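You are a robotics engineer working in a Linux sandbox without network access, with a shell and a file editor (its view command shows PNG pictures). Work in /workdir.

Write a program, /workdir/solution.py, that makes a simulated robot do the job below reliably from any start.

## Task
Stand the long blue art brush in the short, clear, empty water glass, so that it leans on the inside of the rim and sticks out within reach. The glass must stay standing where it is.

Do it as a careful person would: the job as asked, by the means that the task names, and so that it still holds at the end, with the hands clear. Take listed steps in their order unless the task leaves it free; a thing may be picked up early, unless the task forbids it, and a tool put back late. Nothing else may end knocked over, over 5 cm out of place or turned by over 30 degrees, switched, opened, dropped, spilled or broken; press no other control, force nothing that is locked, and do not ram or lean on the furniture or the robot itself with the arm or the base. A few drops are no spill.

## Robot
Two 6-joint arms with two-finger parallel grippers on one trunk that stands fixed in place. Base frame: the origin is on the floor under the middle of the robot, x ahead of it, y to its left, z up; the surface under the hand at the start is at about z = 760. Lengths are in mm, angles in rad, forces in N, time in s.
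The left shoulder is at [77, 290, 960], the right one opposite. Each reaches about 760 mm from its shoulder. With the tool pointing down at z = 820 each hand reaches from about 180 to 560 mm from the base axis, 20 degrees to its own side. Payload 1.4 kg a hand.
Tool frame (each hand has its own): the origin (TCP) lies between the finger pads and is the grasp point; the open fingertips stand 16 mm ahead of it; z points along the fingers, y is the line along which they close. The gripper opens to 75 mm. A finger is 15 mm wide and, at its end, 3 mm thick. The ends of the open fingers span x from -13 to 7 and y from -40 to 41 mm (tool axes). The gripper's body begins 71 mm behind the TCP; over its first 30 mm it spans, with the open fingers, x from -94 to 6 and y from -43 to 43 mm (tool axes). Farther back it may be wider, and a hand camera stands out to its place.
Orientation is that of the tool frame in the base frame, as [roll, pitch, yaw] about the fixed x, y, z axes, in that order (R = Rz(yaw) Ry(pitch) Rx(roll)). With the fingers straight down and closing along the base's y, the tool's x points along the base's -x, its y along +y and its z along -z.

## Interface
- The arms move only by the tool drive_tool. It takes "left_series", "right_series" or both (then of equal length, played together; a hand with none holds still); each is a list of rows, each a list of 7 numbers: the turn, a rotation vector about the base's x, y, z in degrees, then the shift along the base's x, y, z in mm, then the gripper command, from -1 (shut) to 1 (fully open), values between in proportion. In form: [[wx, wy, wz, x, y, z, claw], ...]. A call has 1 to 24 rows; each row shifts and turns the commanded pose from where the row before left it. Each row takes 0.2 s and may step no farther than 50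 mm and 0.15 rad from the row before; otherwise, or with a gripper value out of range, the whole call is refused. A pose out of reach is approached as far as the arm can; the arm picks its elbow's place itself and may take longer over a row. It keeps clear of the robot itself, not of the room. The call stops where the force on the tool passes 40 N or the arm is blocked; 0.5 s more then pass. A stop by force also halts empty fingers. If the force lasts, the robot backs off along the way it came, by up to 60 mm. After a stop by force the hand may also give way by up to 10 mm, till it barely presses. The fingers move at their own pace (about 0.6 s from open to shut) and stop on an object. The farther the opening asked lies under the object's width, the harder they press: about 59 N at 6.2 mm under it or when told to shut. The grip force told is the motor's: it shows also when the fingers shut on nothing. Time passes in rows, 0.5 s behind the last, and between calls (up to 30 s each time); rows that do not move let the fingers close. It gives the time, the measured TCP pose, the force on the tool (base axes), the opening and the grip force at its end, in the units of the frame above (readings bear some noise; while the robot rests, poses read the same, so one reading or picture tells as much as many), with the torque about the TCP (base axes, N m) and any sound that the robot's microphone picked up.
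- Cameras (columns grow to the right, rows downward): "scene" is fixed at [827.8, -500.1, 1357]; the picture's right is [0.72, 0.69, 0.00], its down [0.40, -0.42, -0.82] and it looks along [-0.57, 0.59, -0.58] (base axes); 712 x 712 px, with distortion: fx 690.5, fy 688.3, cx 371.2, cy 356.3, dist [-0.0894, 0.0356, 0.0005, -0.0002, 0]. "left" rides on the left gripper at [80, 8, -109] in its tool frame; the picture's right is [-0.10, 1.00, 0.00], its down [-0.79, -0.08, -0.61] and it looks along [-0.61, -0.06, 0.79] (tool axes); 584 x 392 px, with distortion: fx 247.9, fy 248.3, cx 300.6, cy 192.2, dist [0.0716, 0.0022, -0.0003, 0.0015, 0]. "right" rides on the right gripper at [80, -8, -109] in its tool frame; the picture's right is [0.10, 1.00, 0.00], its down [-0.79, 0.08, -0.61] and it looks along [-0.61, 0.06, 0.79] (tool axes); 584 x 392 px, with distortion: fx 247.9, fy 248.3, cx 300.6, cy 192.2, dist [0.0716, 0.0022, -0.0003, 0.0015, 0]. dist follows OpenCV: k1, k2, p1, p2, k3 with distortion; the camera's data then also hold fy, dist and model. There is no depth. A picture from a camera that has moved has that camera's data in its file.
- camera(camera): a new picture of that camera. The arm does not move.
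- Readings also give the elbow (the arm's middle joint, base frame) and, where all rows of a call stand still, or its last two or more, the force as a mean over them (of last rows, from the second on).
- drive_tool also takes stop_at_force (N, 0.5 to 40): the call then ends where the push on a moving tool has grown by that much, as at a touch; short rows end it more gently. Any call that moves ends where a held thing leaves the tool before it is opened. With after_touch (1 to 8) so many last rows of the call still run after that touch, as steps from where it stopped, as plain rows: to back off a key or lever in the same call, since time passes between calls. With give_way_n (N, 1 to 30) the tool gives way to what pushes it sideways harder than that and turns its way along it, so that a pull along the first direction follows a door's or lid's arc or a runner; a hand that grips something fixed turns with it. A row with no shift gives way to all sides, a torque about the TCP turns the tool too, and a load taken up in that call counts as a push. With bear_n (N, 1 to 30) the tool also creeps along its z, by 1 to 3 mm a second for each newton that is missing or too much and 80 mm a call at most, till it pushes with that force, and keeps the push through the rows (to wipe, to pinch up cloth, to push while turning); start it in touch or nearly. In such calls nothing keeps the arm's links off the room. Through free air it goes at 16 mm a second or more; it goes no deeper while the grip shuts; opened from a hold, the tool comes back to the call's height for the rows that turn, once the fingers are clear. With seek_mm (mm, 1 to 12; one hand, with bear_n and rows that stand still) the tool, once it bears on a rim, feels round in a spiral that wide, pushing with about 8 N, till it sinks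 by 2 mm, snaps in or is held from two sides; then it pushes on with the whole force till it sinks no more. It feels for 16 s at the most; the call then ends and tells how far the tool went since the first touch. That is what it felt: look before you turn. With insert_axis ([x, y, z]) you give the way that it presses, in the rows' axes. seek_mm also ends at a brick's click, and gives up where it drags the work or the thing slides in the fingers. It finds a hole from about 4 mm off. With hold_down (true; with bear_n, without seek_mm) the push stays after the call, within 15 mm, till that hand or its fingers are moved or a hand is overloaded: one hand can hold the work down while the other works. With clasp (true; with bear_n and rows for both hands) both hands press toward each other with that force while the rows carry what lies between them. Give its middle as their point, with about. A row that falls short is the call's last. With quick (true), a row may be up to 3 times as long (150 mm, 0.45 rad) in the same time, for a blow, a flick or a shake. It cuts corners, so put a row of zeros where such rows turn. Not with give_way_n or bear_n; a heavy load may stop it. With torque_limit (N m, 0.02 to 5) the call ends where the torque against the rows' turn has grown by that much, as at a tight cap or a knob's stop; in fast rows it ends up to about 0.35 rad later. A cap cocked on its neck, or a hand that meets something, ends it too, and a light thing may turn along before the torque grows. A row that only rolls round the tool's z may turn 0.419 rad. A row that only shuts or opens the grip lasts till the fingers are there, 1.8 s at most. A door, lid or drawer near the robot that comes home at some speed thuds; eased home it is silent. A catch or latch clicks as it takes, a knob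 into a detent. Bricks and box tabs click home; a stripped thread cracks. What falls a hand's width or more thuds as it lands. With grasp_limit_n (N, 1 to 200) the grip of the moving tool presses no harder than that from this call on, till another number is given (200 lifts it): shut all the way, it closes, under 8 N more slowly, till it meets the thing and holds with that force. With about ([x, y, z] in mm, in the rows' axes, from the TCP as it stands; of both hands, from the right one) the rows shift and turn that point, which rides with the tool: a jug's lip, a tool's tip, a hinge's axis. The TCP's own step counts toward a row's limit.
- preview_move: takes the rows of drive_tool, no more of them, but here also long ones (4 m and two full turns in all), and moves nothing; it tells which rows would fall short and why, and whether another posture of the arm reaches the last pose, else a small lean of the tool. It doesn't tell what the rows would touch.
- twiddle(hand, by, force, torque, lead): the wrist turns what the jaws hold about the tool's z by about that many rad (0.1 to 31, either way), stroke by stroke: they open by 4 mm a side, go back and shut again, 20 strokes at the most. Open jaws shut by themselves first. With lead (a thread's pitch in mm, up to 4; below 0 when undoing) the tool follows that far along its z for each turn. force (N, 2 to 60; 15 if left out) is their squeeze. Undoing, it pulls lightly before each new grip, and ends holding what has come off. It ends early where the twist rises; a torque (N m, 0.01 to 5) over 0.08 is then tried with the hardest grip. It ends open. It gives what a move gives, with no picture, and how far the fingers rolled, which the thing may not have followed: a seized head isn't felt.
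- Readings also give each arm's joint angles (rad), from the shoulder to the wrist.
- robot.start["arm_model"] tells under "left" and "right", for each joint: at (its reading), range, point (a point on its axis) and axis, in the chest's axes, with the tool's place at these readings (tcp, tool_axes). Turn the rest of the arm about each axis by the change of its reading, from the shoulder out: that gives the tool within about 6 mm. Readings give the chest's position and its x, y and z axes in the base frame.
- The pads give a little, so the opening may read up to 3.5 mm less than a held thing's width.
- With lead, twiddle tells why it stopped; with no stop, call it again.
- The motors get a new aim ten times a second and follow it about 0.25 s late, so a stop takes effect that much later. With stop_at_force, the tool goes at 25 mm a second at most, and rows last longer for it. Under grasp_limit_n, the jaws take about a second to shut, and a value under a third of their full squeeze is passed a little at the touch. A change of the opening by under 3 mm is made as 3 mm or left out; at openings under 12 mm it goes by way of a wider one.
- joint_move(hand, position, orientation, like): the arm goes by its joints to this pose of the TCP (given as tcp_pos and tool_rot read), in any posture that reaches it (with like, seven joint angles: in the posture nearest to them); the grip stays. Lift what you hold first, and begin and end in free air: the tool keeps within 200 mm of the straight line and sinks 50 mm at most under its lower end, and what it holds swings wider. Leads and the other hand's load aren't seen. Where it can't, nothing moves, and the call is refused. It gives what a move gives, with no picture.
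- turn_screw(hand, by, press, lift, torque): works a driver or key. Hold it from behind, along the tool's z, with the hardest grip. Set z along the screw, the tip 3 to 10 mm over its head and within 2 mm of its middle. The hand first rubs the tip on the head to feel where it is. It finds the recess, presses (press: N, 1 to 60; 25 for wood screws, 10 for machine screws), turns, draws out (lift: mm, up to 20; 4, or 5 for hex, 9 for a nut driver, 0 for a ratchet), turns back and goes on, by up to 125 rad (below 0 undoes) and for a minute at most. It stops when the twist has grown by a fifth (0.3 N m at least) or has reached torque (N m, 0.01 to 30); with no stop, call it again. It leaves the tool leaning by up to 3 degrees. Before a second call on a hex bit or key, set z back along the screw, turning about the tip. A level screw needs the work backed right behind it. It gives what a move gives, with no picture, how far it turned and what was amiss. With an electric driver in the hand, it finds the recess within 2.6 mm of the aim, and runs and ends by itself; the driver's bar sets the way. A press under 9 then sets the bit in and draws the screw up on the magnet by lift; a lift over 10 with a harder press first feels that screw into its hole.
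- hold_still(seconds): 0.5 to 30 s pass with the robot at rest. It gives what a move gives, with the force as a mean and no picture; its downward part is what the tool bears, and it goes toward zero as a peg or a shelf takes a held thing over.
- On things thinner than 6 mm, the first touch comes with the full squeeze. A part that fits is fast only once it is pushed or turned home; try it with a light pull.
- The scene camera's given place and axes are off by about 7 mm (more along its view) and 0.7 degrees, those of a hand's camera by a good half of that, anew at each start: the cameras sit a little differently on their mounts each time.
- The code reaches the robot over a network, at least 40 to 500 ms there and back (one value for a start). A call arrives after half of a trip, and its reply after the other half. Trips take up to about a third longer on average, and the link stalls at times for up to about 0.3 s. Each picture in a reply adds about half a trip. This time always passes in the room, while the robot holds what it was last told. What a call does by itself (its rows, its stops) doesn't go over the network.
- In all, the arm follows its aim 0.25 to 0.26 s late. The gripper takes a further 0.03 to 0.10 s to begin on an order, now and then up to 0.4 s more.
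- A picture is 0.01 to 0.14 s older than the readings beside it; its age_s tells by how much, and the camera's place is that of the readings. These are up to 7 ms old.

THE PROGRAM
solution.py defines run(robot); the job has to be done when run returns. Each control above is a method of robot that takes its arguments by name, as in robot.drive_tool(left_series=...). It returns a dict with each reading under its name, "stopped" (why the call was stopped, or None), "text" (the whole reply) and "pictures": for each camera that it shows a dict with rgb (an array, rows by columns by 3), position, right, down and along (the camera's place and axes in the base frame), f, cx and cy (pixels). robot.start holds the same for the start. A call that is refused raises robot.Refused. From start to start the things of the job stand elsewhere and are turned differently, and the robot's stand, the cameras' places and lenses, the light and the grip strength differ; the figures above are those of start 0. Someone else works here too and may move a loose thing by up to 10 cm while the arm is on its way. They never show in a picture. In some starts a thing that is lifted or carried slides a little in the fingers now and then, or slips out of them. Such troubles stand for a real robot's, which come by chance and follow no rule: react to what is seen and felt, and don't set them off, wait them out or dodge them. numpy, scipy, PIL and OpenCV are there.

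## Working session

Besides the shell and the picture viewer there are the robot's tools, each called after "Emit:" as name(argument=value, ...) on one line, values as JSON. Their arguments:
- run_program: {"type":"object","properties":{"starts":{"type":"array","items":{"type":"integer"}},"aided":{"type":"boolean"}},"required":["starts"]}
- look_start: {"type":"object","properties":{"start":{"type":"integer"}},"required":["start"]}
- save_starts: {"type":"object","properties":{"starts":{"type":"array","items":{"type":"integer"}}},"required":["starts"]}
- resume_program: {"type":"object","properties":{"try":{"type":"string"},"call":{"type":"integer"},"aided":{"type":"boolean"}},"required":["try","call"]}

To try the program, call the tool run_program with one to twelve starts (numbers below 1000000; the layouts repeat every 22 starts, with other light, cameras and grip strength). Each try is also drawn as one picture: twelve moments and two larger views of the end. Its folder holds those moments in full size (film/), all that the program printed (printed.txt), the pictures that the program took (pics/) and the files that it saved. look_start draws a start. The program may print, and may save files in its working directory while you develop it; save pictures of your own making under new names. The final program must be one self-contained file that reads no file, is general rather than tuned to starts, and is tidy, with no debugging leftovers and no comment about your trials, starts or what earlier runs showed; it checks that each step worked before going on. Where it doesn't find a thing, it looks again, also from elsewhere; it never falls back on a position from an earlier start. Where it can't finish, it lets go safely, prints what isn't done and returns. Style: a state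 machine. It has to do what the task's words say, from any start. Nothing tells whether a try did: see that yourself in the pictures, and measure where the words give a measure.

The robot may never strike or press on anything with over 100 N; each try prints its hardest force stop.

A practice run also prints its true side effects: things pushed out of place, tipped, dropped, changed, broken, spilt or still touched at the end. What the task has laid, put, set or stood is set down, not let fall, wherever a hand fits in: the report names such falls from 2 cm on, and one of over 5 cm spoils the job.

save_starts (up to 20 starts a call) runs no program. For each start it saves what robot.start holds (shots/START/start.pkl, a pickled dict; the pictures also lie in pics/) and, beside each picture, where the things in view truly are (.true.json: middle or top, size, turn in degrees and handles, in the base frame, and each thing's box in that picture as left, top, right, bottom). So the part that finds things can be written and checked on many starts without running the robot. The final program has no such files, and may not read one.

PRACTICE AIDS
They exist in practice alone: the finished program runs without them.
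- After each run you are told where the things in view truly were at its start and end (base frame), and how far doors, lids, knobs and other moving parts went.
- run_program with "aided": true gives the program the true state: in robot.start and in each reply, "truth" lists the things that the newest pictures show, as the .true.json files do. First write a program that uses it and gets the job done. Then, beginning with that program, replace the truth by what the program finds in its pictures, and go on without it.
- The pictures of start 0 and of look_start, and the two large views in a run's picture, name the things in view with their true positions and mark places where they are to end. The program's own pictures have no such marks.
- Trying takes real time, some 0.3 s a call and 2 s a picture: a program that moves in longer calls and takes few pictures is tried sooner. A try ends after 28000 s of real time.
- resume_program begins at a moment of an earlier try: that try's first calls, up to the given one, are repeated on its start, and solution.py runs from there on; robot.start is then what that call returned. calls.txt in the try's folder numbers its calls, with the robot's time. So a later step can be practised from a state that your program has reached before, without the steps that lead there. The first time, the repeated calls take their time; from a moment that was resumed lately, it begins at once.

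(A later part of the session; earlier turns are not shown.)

View /workdir/runs/007_start25/film.png

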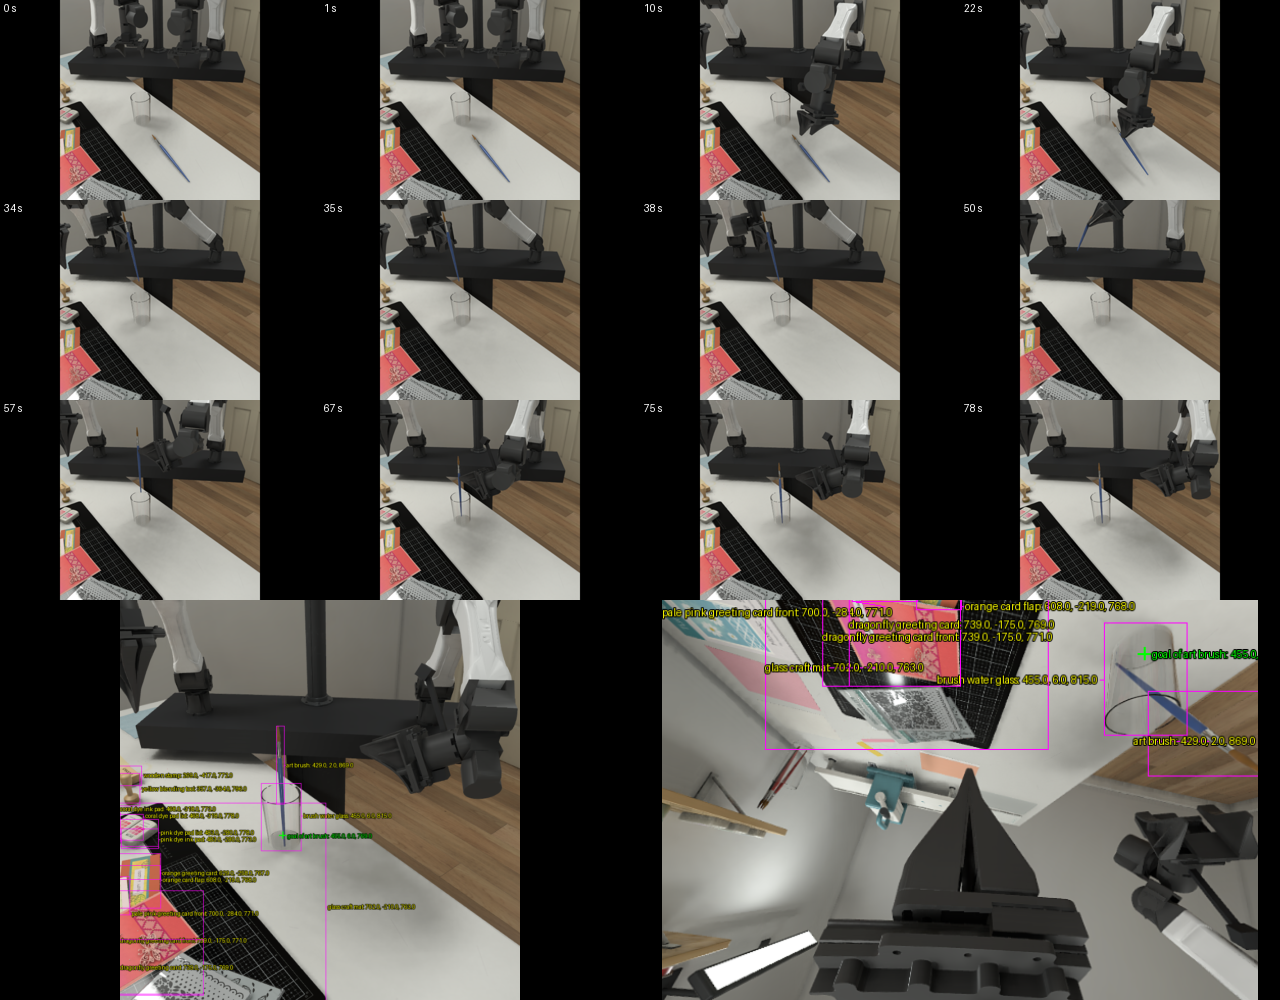

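Emit:
run_program(starts=[12,13,16,18,20,21,24,28], aided=true)

```text
start 12: the program ran to its end; ended at 122 s after 64 calls; force stops 0; side effects: none; picture: runs/008_start12/film.png
truly, at the start (base frame, mm): art brush middle [609.0, 163.0, 765.0], turned 75.0 degrees; water jar top [411.0, -111.0, 769.0], turned 74.0 degrees; brush water glass middle [411.0, -111.0, 815.0], turned 74.0 degrees; pink dye pad lid middle [483.0, -280.0, 778.0], turned -111.0 degrees; pink dye ink pad middle [483.0, -280.0, 773.0], turned -111.0 degrees; yellow blending tool middle [357.0, -364.0, 796.0], turned -135.0 degrees; coral dye pad lid middle [468.0, -318.0, 778.0], turned -111.0 degrees; coral dye ink pad middle [468.0, -318.0, 773.0], turned -111.0 degrees; pink blending tool middle [407.0, -414.0, 796.0], turned -135.0 degrees; wooden stamp middle [269.0, -417.0, 772.0], turned -127.0 degrees; orange card flap middle [608.0, -219.0, 768.0], turned to -0.0 degrees (shut 0.0, open 178.0); wooden stamp middle [325.0, -453.0, 772.0], turned -141.0 degrees; yellow pigment pad lid middle [567.0, -380.0, 815.0], turned -164.0 degrees; orange greeting card middle [629.0, -258.0, 767.0], turned -156.0 degrees; yellow pigment ink pad middle [567.0, -380.0, 809.0], turned -164.0 degrees; red pigment pad lid middle [569.0, -379.0, 797.0], turned -159.0 degrees
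truly, at the end (base frame, mm): art brush middle [388.0, -98.0, 869.0], turned 164.0 degrees; water jar top [411.0, -111.0, 769.0], turned 74.0 degrees; yellow pigment pad lid middle [567.0, -380.0, 815.0], turned -164.0 degrees; pink dye pad lid middle [483.0, -280.0, 778.0], turned -111.0 degrees; yellow pigment ink pad middle [567.0, -380.0, 809.0], turned -164.0 degrees; pink dye ink pad middle [483.0, -280.0, 773.0], turned -111.0 degrees; coral dye pad lid middle [468.0, -318.0, 778.0], turned -111.0 degrees; orange card flap middle [608.0, -219.0, 768.0], turned to -0.0 degrees (shut 0.0, open 178.0); coral dye ink pad middle [468.0, -318.0, 773.0], turned -111.0 degrees; red pigment ink pad middle [569.0, -379.0, 791.0], turned -159.0 degrees; orange greeting card middle [629.0, -258.0, 767.0], turned -156.0 degrees; brush water glass middle [411.0, -111.0, 815.0], turned 74.0 degrees; green pigment ink pad middle [569.0, -375.0, 773.0], turned -157.0 degrees; pale pink greeting card front middle [700.0, -284.0, 771.0], turned to -0.0 degrees (shut 0.0, open 178.0); glass craft mat middle [702.0, -210.0, 763.0], turned -135.0 degrees; yellow blending tool middle [357.0, -364.0, 796.0], turned -135.0 degrees
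truly, parts that move: orange card flap turns from 0 (shut) to 178 (open) degrees: -0 at the start, -0 to -0 on the way, -0 at the end; leaf folder flap turns from 0 (shut) to 178 (open) degrees: -0 at the start, -0 to -0 on the way, -0 at the end; pale pink greeting card front turns from 0 (shut) to 178 (open) degrees: -0 at the start, -0 to -0 on the way, -0 at the end; flower folder flap turns from 0 (shut) to 178 (open) degrees: -0 at the start, -0 to -0 on the way, -0 at the end; peach card blank front turns from 0 (shut) to 178 (open) degrees: 2.4 at the start, 2.4 to 2.4 on the way, 2.4 at the end; dragonfly greeting card front turns from 0 (shut) to 178 (open) degrees: -0 at the start, -0 to -0 on the way, -0 at the end
survey
plan
post_lookout
approach
descend
  the brush is not under the hand
step_back
survey
plan
post_lookout
approach
descend
pinch
carry
aim
replan
post_lookout
carry
aim
insert
release
verify
finish
Done: the brush stands in the glass and leans on the rim.

start 13: the program ran to its end; ended at 78 s after 43 calls; force stops 0; side effects: none; picture: runs/008_start13/film.png
truly, at the start (base frame, mm): art brush middle [513.0, 35.0, 765.0], turned 86.0 degrees; water jar top [349.0, -98.0, 769.0], turned 71.0 degrees; brush water glass middle [349.0, -98.0, 815.0], turned 71.0 degrees; pink dye pad lid middle [483.0, -351.0, 778.0], turned -111.0 degrees; pink dye ink pad middle [483.0, -351.0, 773.0], turned -111.0 degrees; coral dye pad lid middle [468.0, -389.0, 778.0], turned -111.0 degrees; yellow blending tool middle [357.0, -435.0, 796.0], turned -135.0 degrees; coral dye ink pad middle [468.0, -389.0, 773.0], turned -111.0 degrees; orange card flap middle [608.0, -290.0, 768.0], turned to -0.0 degrees (shut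 0.0, open 178.0); pink blending tool middle [407.0, -484.0, 796.0], turned -135.0 degrees; wooden stamp middle [269.0, -488.0, 772.0], turned -127.0 degrees; yellow pigment pad lid middle [567.0, -451.0, 815.0], turned -164.0 degrees; orange greeting card middle [629.0, -328.0, 767.0], turned -156.0 degrees; yellow pigment ink pad middle [567.0, -451.0, 809.0], turned -164.0 degrees; red pigment pad lid middle [569.0, -450.0, 797.0], turned -159.0 degrees; wooden stamp middle [325.0, -523.0, 772.0], turned -141.0 degrees
truly, at the end (base frame, mm): art brush middle [334.0, -74.0, 868.0], turned 133.0 degrees; water jar top [349.0, -98.0, 769.0], turned 71.0 degrees; pink dye pad lid middle [483.0, -351.0, 778.0], turned -111.0 degrees; pink dye ink pad middle [483.0, -351.0, 773.0], turned -111.0 degrees; brush water glass middle [349.0, -98.0, 815.0], turned 71.0 degrees; orange card flap middle [608.0, -290.0, 768.0], turned to -0.0 degrees (shut 0.0, open 178.0); glass craft mat middle [702.0, -281.0, 763.0], turned -135.0 degrees; pale pink greeting card front middle [700.0, -355.0, 771.0], turned to -0.0 degrees (shut 0.0, open 178.0); pale pink greeting card middle [700.0, -355.0, 770.0], turned -149.0 degrees; dragonfly greeting card front middle [739.0, -246.0, 771.0], turned to -0.0 degrees (shut 0.0, open 178.0); dragonfly greeting card middle [739.0, -246.0, 769.0], turned -130.0 degrees
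truly, parts that move: orange card flap turns from 0 (shut) to 178 (open) degrees: -0 at the start, -0 to -0 on the way, -0 at the end; leaf folder flap turns from 0 (shut) to 178 (open) degrees: -0 at the start, -0 to -0 on the way, -0 at the end; pale pink greeting card front turns from 0 (shut) to 178 (open) degrees: -0 at the start, -0 to -0 on the way, -0 at the end; flower folder flap turns from 0 (shut) to 178 (open) degrees: -0 at the start, -0 to -0 on the way, -0 at the end; dragonfly greeting card front turns from 0 (shut) to 178 (open) degrees: -0 at the start, -0 to -0 on the way, -0 at the end
survey
plan
post_lookout
approach
descend
pinch
carry
aim
insert
release
verify
finish
Done: the brush stands in the glass and leans on the rim.

start 16: the program ran to its end; ended at 73 s after 55 calls; force stops 0; side effects: none; picture: runs/008_start16/film.png
truly, at the start (base frame, mm): art brush middle [588.0, 154.0, 765.0], turned 99.0 degrees; water jar top [367.0, -29.0, 769.0], turned 27.0 degrees; brush water glass middle [367.0, -29.0, 815.0], turned 27.0 degrees; pink dye pad lid middle [483.0, -280.0, 778.0], turned -111.0 degrees; pink dye ink pad middle [483.0, -280.0, 773.0], turned -111.0 degrees; yellow blending tool middle [357.0, -364.0, 796.0], turned -135.0 degrees; coral dye pad lid middle [468.0, -318.0, 778.0], turned -111.0 degrees; coral dye ink pad middle [468.0, -318.0, 773.0], turned -111.0 degrees; orange card flap middle [608.0, -219.0, 768.0], turned to -0.0 degrees (shut 0.0, open 178.0); pink blending tool middle [407.0, -414.0, 796.0], turned -135.0 degrees; wooden stamp middle [269.0, -417.0, 772.0], turned -127.0 degrees; orange greeting card middle [629.0, -258.0, 767.0], turned -156.0 degrees; wooden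 stamp middle [325.0, -453.0, 772.0], turned -141.0 degrees; yellow pigment pad lid middle [567.0, -380.0, 815.0], turned -164.0 degrees; yellow pigment ink pad middle [567.0, -380.0, 809.0], turned -164.0 degrees; red pigment pad lid middle [569.0, -379.0, 797.0], turned -159.0 degrees
truly, at the end (base frame, mm): art brush middle [341.0, -18.0, 868.0], turned 157.0 degrees; water jar top [367.0, -29.0, 769.0], turned 27.0 degrees; brush water glass middle [367.0, -29.0, 815.0], turned 27.0 degrees; pink dye pad lid middle [483.0, -280.0, 778.0], turned -111.0 degrees; pink dye ink pad middle [483.0, -280.0, 773.0], turned -111.0 degrees; coral dye pad lid middle [468.0, -318.0, 778.0], turned -111.0 degrees; orange card flap middle [608.0, -219.0, 768.0], turned to -0.0 degrees (shut 0.0, open 178.0); orange greeting card middle [629.0, -258.0, 767.0], turned -156.0 degrees; yellow blending tool middle [357.0, -364.0, 796.0], turned -135.0 degrees; pink blending tool middle [407.0, -414.0, 796.0], turned -135.0 degrees; glass craft mat middle [702.0, -210.0, 763.0], turned -135.0 degrees; dragonfly greeting card front middle [739.0, -175.0, 771.0], turned to -0.0 degrees (shut 0.0, open 178.0); dragonfly greeting card middle [739.0, -175.0, 769.0], turned -130.0 degrees; wooden stamp middle [325.0, -453.0, 772.0], turned -141.0 degrees; wooden stamp middle [269.0, -417.0, 772.0], turned -127.0 degrees
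truly, parts that move: orange card flap turns from 0 (shut) to 178 (open) degrees: -0 at the start, -0 to -0 on the way, -0 at the end; leaf folder flap turns from 0 (shut) to 178 (open) degrees: -0 at the start, -0 to -0 on the way, -0 at the end; flower folder flap turns from 0 (shut) to 178 (open) degrees: -0 at the start, -0 to -0 on the way, -0 at the end; peach card blank front turns from 0 (shut) to 178 (open) degrees: 2.4 at the start, 2.4 to 2.4 on the way, 2.4 at the end; dragonfly greeting card front turns from 0 (shut) to 178 (open) degrees: -0 at the start, -0 to -0 on the way, -0 at the end
survey
plan
post_lookout
approach
descend
  the brush is not under the hand
step_back
survey
plan
post_lookout
approach
descend
pinch
carry
aim
insert
release
verify
finish
Done: the brush stands in the glass and leans on the rim.

start 18: the program ran to its end; ended at 57 s after 41 calls; force stops 0; side effects: none; picture: runs/008_start18/film.png
truly, at the start (base frame, mm): art brush middle [559.0, 128.0, 765.0], turned 1.0 degrees; water jar top [375.0, -1.0, 769.0], turned -121.0 degrees; brush water glass middle [375.0, -1.0, 815.0], turned -121.0 degrees; pink dye pad lid middle [447.0, -245.0, 778.0], turned -111.0 degrees; pink dye ink pad middle [447.0, -245.0, 773.0], turned -111.0 degrees; coral dye pad lid middle [433.0, -283.0, 778.0], turned -111.0 degrees; coral dye ink pad middle [433.0, -283.0, 773.0], turned -111.0 degrees; yellow blending tool middle [322.0, -329.0, 796.0], turned -135.0 degrees; orange card flap middle [573.0, -184.0, 768.0], turned to -0.0 degrees (shut 0.0, open 178.0); pink blending tool middle [371.0, -378.0, 796.0], turned -135.0 degrees; orange greeting card middle [593.0, -222.0, 767.0], turned -156.0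 degrees; yellow pigment pad lid middle [531.0, -345.0, 815.0], turned -164.0 degrees; wooden stamp middle [233.0, -382.0, 772.0], turned -127.0 degrees; yellow pigment ink pad middle [531.0, -345.0, 809.0], turned -164.0 degrees; red pigment pad lid middle [533.0, -343.0, 797.0], turned -159.0 degrees; red pigment ink pad middle [533.0, -343.0, 791.0], turned -159.0 degrees
truly, at the end (base frame, mm): art brush middle [349.0, 7.0, 868.0], turned -16.0 degrees; water jar top [375.0, -1.0, 769.0], turned -121.0 degrees; brush water glass middle [375.0, -1.0, 815.0], turned -121.0 degrees; orange card flap middle [573.0, -184.0, 768.0], turned to -0.0 degrees (shut 0.0, open 178.0); pink dye pad lid middle [447.0, -245.0, 778.0], turned -111.0 degrees; pink dye ink pad middle [447.0, -245.0, 773.0], turned -111.0 degrees; orange greeting card middle [593.0, -222.0, 767.0], turned -156.0 degrees; coral dye pad lid middle [433.0, -283.0, 778.0], turned -111.0 degrees; glass craft mat middle [666.0, -175.0, 763.0], turned -135.0 degrees; dragonfly greeting card front middle [704.0, -140.0, 771.0], turned to -0.0 degrees (shut 0.0, open 178.0); pale pink greeting card front middle [665.0, -249.0, 771.0], turned to -0.0 degrees (shut 0.0, open 178.0); dragonfly greeting card middle [704.0, -140.0, 769.0], turned -130.0 degrees; yellow blending tool middle [322.0, -329.0, 796.0], turned -135.0 degrees; flower folder flap middle [809.0, -24.0, 774.0], turned to -0.0 degrees (shut 0.0, open 178.0); flower embossing folder middle [809.0, -24.0, 772.0], turned -113.0 degrees; leaf folder flap middle [810.0, 23.0, 769.0], turned to -0.0 degrees (shut 0.0, open 178.0)
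truly, parts that move: orange card flap turns from 0 (shut) to 178 (open) degrees: -0 at the start, -0 to -0 on the way, -0 at the end; dragonfly greeting card front turns from 0 (shut) to 178 (open) degrees: -0 at the start, -0 to -0 on the way, -0 at the end; pale pink greeting card front turns from 0 (shut) to 178 (open) degrees: -0 at the start, -0 to -0 on the way, -0 at the end; leaf folder flap turns from 0 (shut) to 178 (open) degrees: -0 at the start, -0 to -0 on the way, -0 at the end; flower folder flap turns from 0 (shut) to 178 (open) degrees: -0 at the start, -0 to -0 on the way, -0 at the end
survey
plan
post_lookout
approach
descend
pinch
carry
aim
insert
release
verify
finish
Done: the brush stands in the glass and leans on the rim.

start 20: the program ran to its end; ended at 62 s after 45 calls; force stops 0; side effects: none; picture: runs/008_start20/film.png
truly, at the start (base frame, mm): art brush middle [563.0, 140.0, 765.0], turned -81.0 degrees; water jar top [431.0, -9.0, 769.0], turned 28.0 degrees; brush water glass middle [431.0, -9.0, 815.0], turned 28.0 degrees; yellow blending tool middle [392.0, -329.0, 796.0], turned -135.0 degrees; pink dye pad lid middle [518.0, -245.0, 778.0], turned -111.0 degrees; pink dye ink pad middle [518.0, -245.0, 773.0], turned -111.0 degrees; coral dye pad lid middle [503.0, -283.0, 778.0], turned -111.0 degrees; coral dye ink pad middle [503.0, -283.0, 773.0], turned -111.0 degrees; wooden stamp middle [304.0, -382.0, 772.0], turned -127.0 degrees; pink blending tool middle [442.0, -378.0, 796.0], turned -135.0 degrees; wooden stamp middle [361.0, -417.0, 772.0], turned -141.0 degrees; orange card flap middle [643.0, -184.0, 768.0], turned to -0.0 degrees (shut 0.0, open 178.0); yellow pigment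 pad lid middle [602.0, -345.0, 815.0], turned -164.0 degrees; white blending tool middle [494.0, -426.0, 796.0], turned -135.0 degrees; yellow pigment ink pad middle [602.0, -345.0, 809.0], turned -164.0 degrees; red pigment pad lid middle [604.0, -344.0, 797.0], turned -159.0 degrees
truly, at the end (base frame, mm): art brush middle [404.0, -9.0, 868.0], turned 0.0 degrees; water jar top [431.0, -9.0, 769.0], turned 28.0 degrees; brush water glass middle [431.0, -9.0, 815.0], turned 28.0 degrees; yellow blending tool middle [392.0, -329.0, 796.0], turned -135.0 degrees; coral dye pad lid middle [503.0, -283.0, 778.0], turned -111.0 degrees; pink dye pad lid middle [518.0, -245.0, 778.0], turned -111.0 degrees; yellow pigment pad lid middle [602.0, -345.0, 815.0], turned -164.0 degrees; pink dye ink pad middle [518.0, -245.0, 773.0], turned -111.0 degrees; yellow pigment ink pad middle [602.0, -345.0, 809.0], turned -164.0 degrees; red pigment ink pad middle [604.0, -344.0, 791.0], turned -159.0 degrees; wooden stamp middle [361.0, -417.0, 772.0], turned -141.0 degrees; wooden stamp middle [304.0, -382.0, 772.0], turned -127.0 degrees; green pigment ink pad middle [605.0, -340.0, 773.0], turned -157.0 degrees; pink mousse lid middle [671.0, -400.0, 799.0], turned -133.0 degrees; orange card flap middle [643.0, -184.0, 768.0], turned to -0.0 degrees (shut 0.0, open 178.0); orange greeting card middle [664.0, -222.0, 767.0], turned -156.0 degrees
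truly, parts that move: orange card flap turns from 0 (shut) to 178 (open) degrees: -0 at the start, -0 to -0 on the way, -0 at the end; leaf folder flap turns from 0 (shut) to 178 (open) degrees: -0 at the start, -0 to -0 on the way, -0 at the end; flower folder flap turns from 0 (shut) to 178 (open) degrees: -0 at the start, -0 to -0 on the way, -0 at the end
survey
plan
post_lookout
approach
descend
pinch
carry
aim
insert
release
verify
finish
Done: the brush stands in the glass and leans on the rim.

start 21: the program ran to its end; ended at 53 s after 41 calls; force stops 0; side effects: none; picture: runs/008_start21/film.png
truly, at the start (base frame, mm): art brush middle [544.0, 208.0, 765.0], turned -165.0 degrees; water jar top [366.0, -68.0, 769.0], turned -6.0 degrees; brush water glass middle [366.0, -68.0, 815.0], turned -6.0 degrees; yellow blending tool middle [357.0, -364.0, 796.0], turned -135.0 degrees; pink dye pad lid middle [483.0, -280.0, 778.0], turned -111.0 degrees; pink dye ink pad middle [483.0, -280.0, 773.0], turned -111.0 degrees; coral dye pad lid middle [468.0, -318.0, 778.0], turned -111.0 degrees; coral dye ink pad middle [468.0, -318.0, 773.0], turned -111.0 degrees; wooden stamp middle [269.0, -417.0, 772.0], turned -127.0 degrees; pink blending tool middle [407.0, -414.0, 796.0], turned -135.0 degrees; wooden stamp middle [325.0, -453.0, 772.0], turned -141.0 degrees; orange card flap middle [608.0, -219.0, 768.0], turned to -0.0 degrees (shut 0.0, open 178.0)
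truly, at the end (base frame, mm): art brush middle [353.0, -43.0, 869.0], turned 134.0 degrees; water jar top [366.0, -68.0, 769.0], turned -6.0 degrees; pink dye pad lid middle [483.0, -280.0, 778.0], turned -111.0 degrees; brush water glass middle [366.0, -68.0, 815.0], turned -6.0 degrees; coral dye pad lid middle [468.0, -318.0, 778.0], turned -111.0 degrees; pink dye ink pad middle [483.0, -280.0, 773.0], turned -111.0 degrees; coral dye ink pad middle [468.0, -318.0, 773.0], turned -111.0 degrees; yellow blending tool middle [357.0, -364.0, 796.0], turned -135.0 degrees; pink blending tool middle [407.0, -414.0, 796.0], turned -135.0 degrees; orange card flap middle [608.0, -219.0, 768.0], turned to -0.0 degrees (shut 0.0, open 178.0); orange greeting card middle [629.0, -258.0, 767.0], turned -156.0 degrees; wooden stamp middle [325.0, -453.0, 772.0], turned -141.0 degrees; wooden stamp middle [269.0, -417.0, 772.0], turned -127.0 degrees; pale pink greeting card front middle [700.0, -284.0, 771.0], turned to -0.0 degrees (shut 0.0, open 178.0); pale pink greeting card middle [700.0, -284.0, 770.0], turned -149.0 degrees; glass craft mat middle [702.0, -210.0, 763.0], turned -135.0 degrees
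truly, parts that move: orange card flap turns from 0 (shut) to 178 (open) degrees: -0 at the start, -0 to -0 on the way, -0 at the end; pale pink greeting card front turns from 0 (shut) to 178 (open) degrees: -0 at the start, -0 to -0 on the way, -0 at the end
survey
plan
post_lookout
approach
descend
pinch
carry
aim
insert
release
verify
finish
Done: the brush stands in the glass and leans on the rim.

start 24: the program ran to its end; ended at 85 s after 51 calls; force stops 0; side effects: none; picture: runs/008_start24/film.png
truly, at the start (base frame, mm): art brush middle [540.0, 71.0, 765.0], turned -131.0 degrees; water jar top [440.0, -148.0, 769.0], turned -110.0 degrees; brush water glass middle [440.0, -148.0, 815.0], turned -110.0 degrees; yellow blending tool middle [393.0, -399.0, 796.0], turned -135.0 degrees; pink dye pad lid middle [518.0, -315.0, 778.0], turned -111.0 degrees; pink dye ink pad middle [518.0, -315.0, 773.0], turned -111.0 degrees; coral dye pad lid middle [504.0, -353.0, 778.0], turned -111.0 degrees; coral dye ink pad middle [504.0, -353.0, 773.0], turned -111.0 degrees; wooden stamp middle [304.0, -452.0, 772.0], turned -127.0 degrees; pink blending tool middle [442.0, -449.0, 796.0], turned -135.0 degrees; wooden stamp middle [361.0, -488.0, 772.0], turned -141.0 degrees; orange card flap middle [643.0, -255.0, 768.0], turned to -0.0 degrees (shut 0.0, open 178.0); yellow pigment pad lid middle [602.0, -415.0, 815.0], turned -164.0 degrees; white blending tool middle [494.0, -496.0, 796.0], turned -135.0 degrees; yellow pigment ink pad middle [602.0, -415.0, 809.0], turned -164.0 degrees
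truly, at the end (base frame, mm): art brush middle [413.0, -147.0, 869.0], turned 176.0 degrees; water jar top [440.0, -148.0, 769.0], turned -110.0 degrees; yellow blending tool middle [393.0, -399.0, 796.0], turned -135.0 degrees; coral dye pad lid middle [504.0, -353.0, 778.0], turned -111.0 degrees; pink dye pad lid middle [518.0, -315.0, 778.0], turned -111.0 degrees; coral dye ink pad middle [504.0, -353.0, 773.0], turned -111.0 degrees; pink dye ink pad middle [518.0, -315.0, 773.0], turned -111.0 degrees; pink blending tool middle [442.0, -449.0, 796.0], turned -135.0 degrees; brush water glass middle [440.0, -148.0, 815.0], turned -110.0 degrees; yellow pigment pad lid middle [602.0, -415.0, 815.0], turned -164.0 degrees; yellow pigment ink pad middle [602.0, -415.0, 809.0], turned -164.0 degrees; white blending tool middle [494.0, -496.0, 796.0], turned -135.0 degrees; wooden stamp middle [304.0, -452.0, 772.0], turned -127.0 degrees; red pigment pad lid middle [604.0, -414.0, 797.0], turned -159.0 degrees; wooden stamp middle [361.0, -488.0, 772.0], turned -141.0 degrees; red pigment ink pad middle [604.0, -414.0, 791.0], turned -159.0 degrees
truly, parts that move: orange card flap turns from 0 (shut) to 178 (open) degrees: -0 at the start, -0 to -0 on the way, -0 at the end; dragonfly greeting card front turns from 0 (shut) to 178 (open) degrees: -0 at the start, -0 to -0 on the way, -0 at the end; leaf folder flap turns from 0 (shut) to 178 (open) degrees: -0 at the start, -0 to -0 on the way, -0 at the end; flower folder flap turns from 0 (shut) to 178 (open) degrees: -0 at the start, -0 to -0 on the way, -0 at the end; pale pink greeting card front turns from 0 (shut) to 178 (open) degrees: -0 at the start, -0 to -0 on the way, -0 at the end
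survey
plan
post_lookout
approach
descend
  the brush is not under the hand
step_back
survey
plan
post_lookout
approach
descend
pinch
carry
aim
insert
release
verify
finish
Done: the brush stands in the glass and leans on the rim.

start 28: the program ran to its end; ended at 71 s after 45 calls; force stops 0; side effects: none; picture: runs/008_start28/film.png
truly, at the start (base frame, mm): art brush middle [482.0, 1.0, 765.0], turned -4.0 degrees; water jar top [397.0, -212.0, 769.0], turned -32.0 degrees; brush water glass middle [397.0, -212.0, 815.0], turned -32.0 degrees; pink dye pad lid middle [483.0, -351.0, 778.0], turned -111.0 degrees; yellow blending tool middle [357.0, -435.0, 796.0], turned -135.0 degrees; pink dye ink pad middle [483.0, -351.0, 773.0], turned -111.0 degrees; coral dye pad lid middle [468.0, -389.0, 778.0], turned -111.0 degrees; coral dye ink pad middle [468.0, -389.0, 773.0], turned -111.0 degrees; pink blending tool middle [407.0, -484.0, 796.0], turned -135.0 degrees; wooden stamp middle [269.0, -488.0, 772.0], turned -127.0 degrees; orange card flap middle [608.0, -290.0, 768.0], turned to -0.0 degrees (shut 0.0, open 178.0); wooden stamp middle [325.0, -523.0, 772.0], turned -141.0 degrees; yellow pigment pad lid middle [567.0, -451.0, 815.0], turned -164.0 degrees; yellow pigment ink pad middle [567.0, -451.0, 809.0], turned -164.0 degrees; red pigment pad lid middle [569.0, -450.0, 797.0], turned -159.0 degrees; red pigment ink pad middle [569.0, -450.0, 791.0], turned -159.0 degrees
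truly, at the end (base frame, mm): art brush middle [375.0, -229.0, 869.0], turned 19.0 degrees; water jar top [397.0, -212.0, 769.0], turned -32.0 degrees; brush water glass middle [397.0, -212.0, 815.0], turned -32.0 degrees; yellow blending tool middle [357.0, -435.0, 796.0], turned -135.0 degrees; pink dye pad lid middle [483.0, -351.0, 778.0], turned -111.0 degrees; pink dye ink pad middle [483.0, -351.0, 773.0], turned -111.0 degrees; coral dye pad lid middle [468.0, -389.0, 778.0], turned -111.0 degrees; pink blending tool middle [407.0, -484.0, 796.0], turned -135.0 degrees; wooden stamp middle [269.0, -488.0, 772.0], turned -127.0 degrees; wooden stamp middle [325.0, -523.0, 772.0], turned -141.0 degrees; yellow pigment pad lid middle [567.0, -451.0, 815.0], turned -164.0 degrees; yellow pigment ink pad middle [567.0, -451.0, 809.0], turned -164.0 degrees; orange card flap middle [608.0, -290.0, 768.0], turned to -0.0 degrees (shut 0.0, open 178.0); red pigment pad lid middle [569.0, -450.0, 797.0], turned -159.0 degrees; white blending tool middle [458.0, -532.0, 796.0], turned -135.0 degrees; red pigment ink pad middle [569.0, -450.0, 791.0], turned -159.0 degrees
truly, parts that move: orange card flap turns from 0 (shut) to 178 (open) degrees: -0 at the start, -0 to -0 on the way, -0 at the end; dragonfly greeting card front turns from 0 (shut) to 178 (open) degrees: -0 at the start, -0 to -0 on the way, -0 at the end; leaf folder flap turns from 0 (shut) to 178 (open) degrees: -0 at the start, -0 to -0 on the way, -0 at the end; flower folder flap turns from 0 (shut) to 178 (open) degrees: -0 at the start, -0 to -0 on the way, -0 at the end
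survey
plan
post_lookout
approach
descend
pinch
carry
aim
insert
release
verify
finish
Done: the brush stands in the glass and leans on the rim.
```

```bash
cd /workdir && python3 dev/margins.py 008
```

```text
  12 ['lHb166/20/-12', 'lHa166/0/6'] w 6.8 slide 6.5 pin [19.0, 5.0, 24.9] lat 1.5 dz 0.1 room 14.1 foot 771.0 lag -5.1 cov ['0.84', '0.97'] mis 1.5 ['reach@descend', 'the brush is not under the hand']
  13 ['lHb166/20/0'] w 6.8 slide 1.8 pin [-1.4, -11.7, -2.3] lat 2.0 dz -0.7 room 15.5 foot 772.0 lag 6.5 cov ['0.86', '0.66'] mis 1.3 []
  16 ['lHa156/-15/2', 'lHb156/20/-28'] w 7.3 slide 1.8 pin [2.7, -5.9, 6.2] lat 1.1 dz -0.8 room 15.2 foot 769.0 lag 0.8 cov ['0.86', '0.94'] mis 1.3 ['the brush is not under the hand']
  18 ['lBb166/20/0'] w 4.3 slide 1.5 pin [-2.7, -1.6, 18.0] lat 1.4 dz -0.9 room 15.0 foot 773.0 lag 3.8 cov ['0.86', '0.58'] mis 1.5 []
  20 ['lBa166/0/2'] w 5.0 slide 1.0 pin [-9.9, 11.0, 8.7] lat 0.9 dz 0.7 room 14.6 foot 768.0 lag 2.7 cov ['0.89', '1.0'] mis 1.5 []
  21 ['lHb166/20/0'] w 7.3 slide 2.2 pin [5.8, -8.8, 9.8] lat 2.2 dz 0.8 room 14.8 foot 771.0 lag 4.6 cov ['0.81', '0.81'] mis 1.4 []
  24 ['lHa156/0/-4', 'rHb156/40/0'] w 7.4 slide 2.7 pin [17.1, -1.8, 5.4] lat 3.7 dz 0.6 room 15.0 foot 768.0 lag 2.4 cov ['0.52', '1.0'] mis 1.3 ['the brush is not under the hand']
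  28 ['rBb166/20/0'] w 4.5 slide 1.6 pin [1.6, 9.0, 13.9] lat 0.9 dz -0.3 room 15.9 foot 771.0 lag 1.2 cov ['0.5', '0.97'] mis 2.0 []
```

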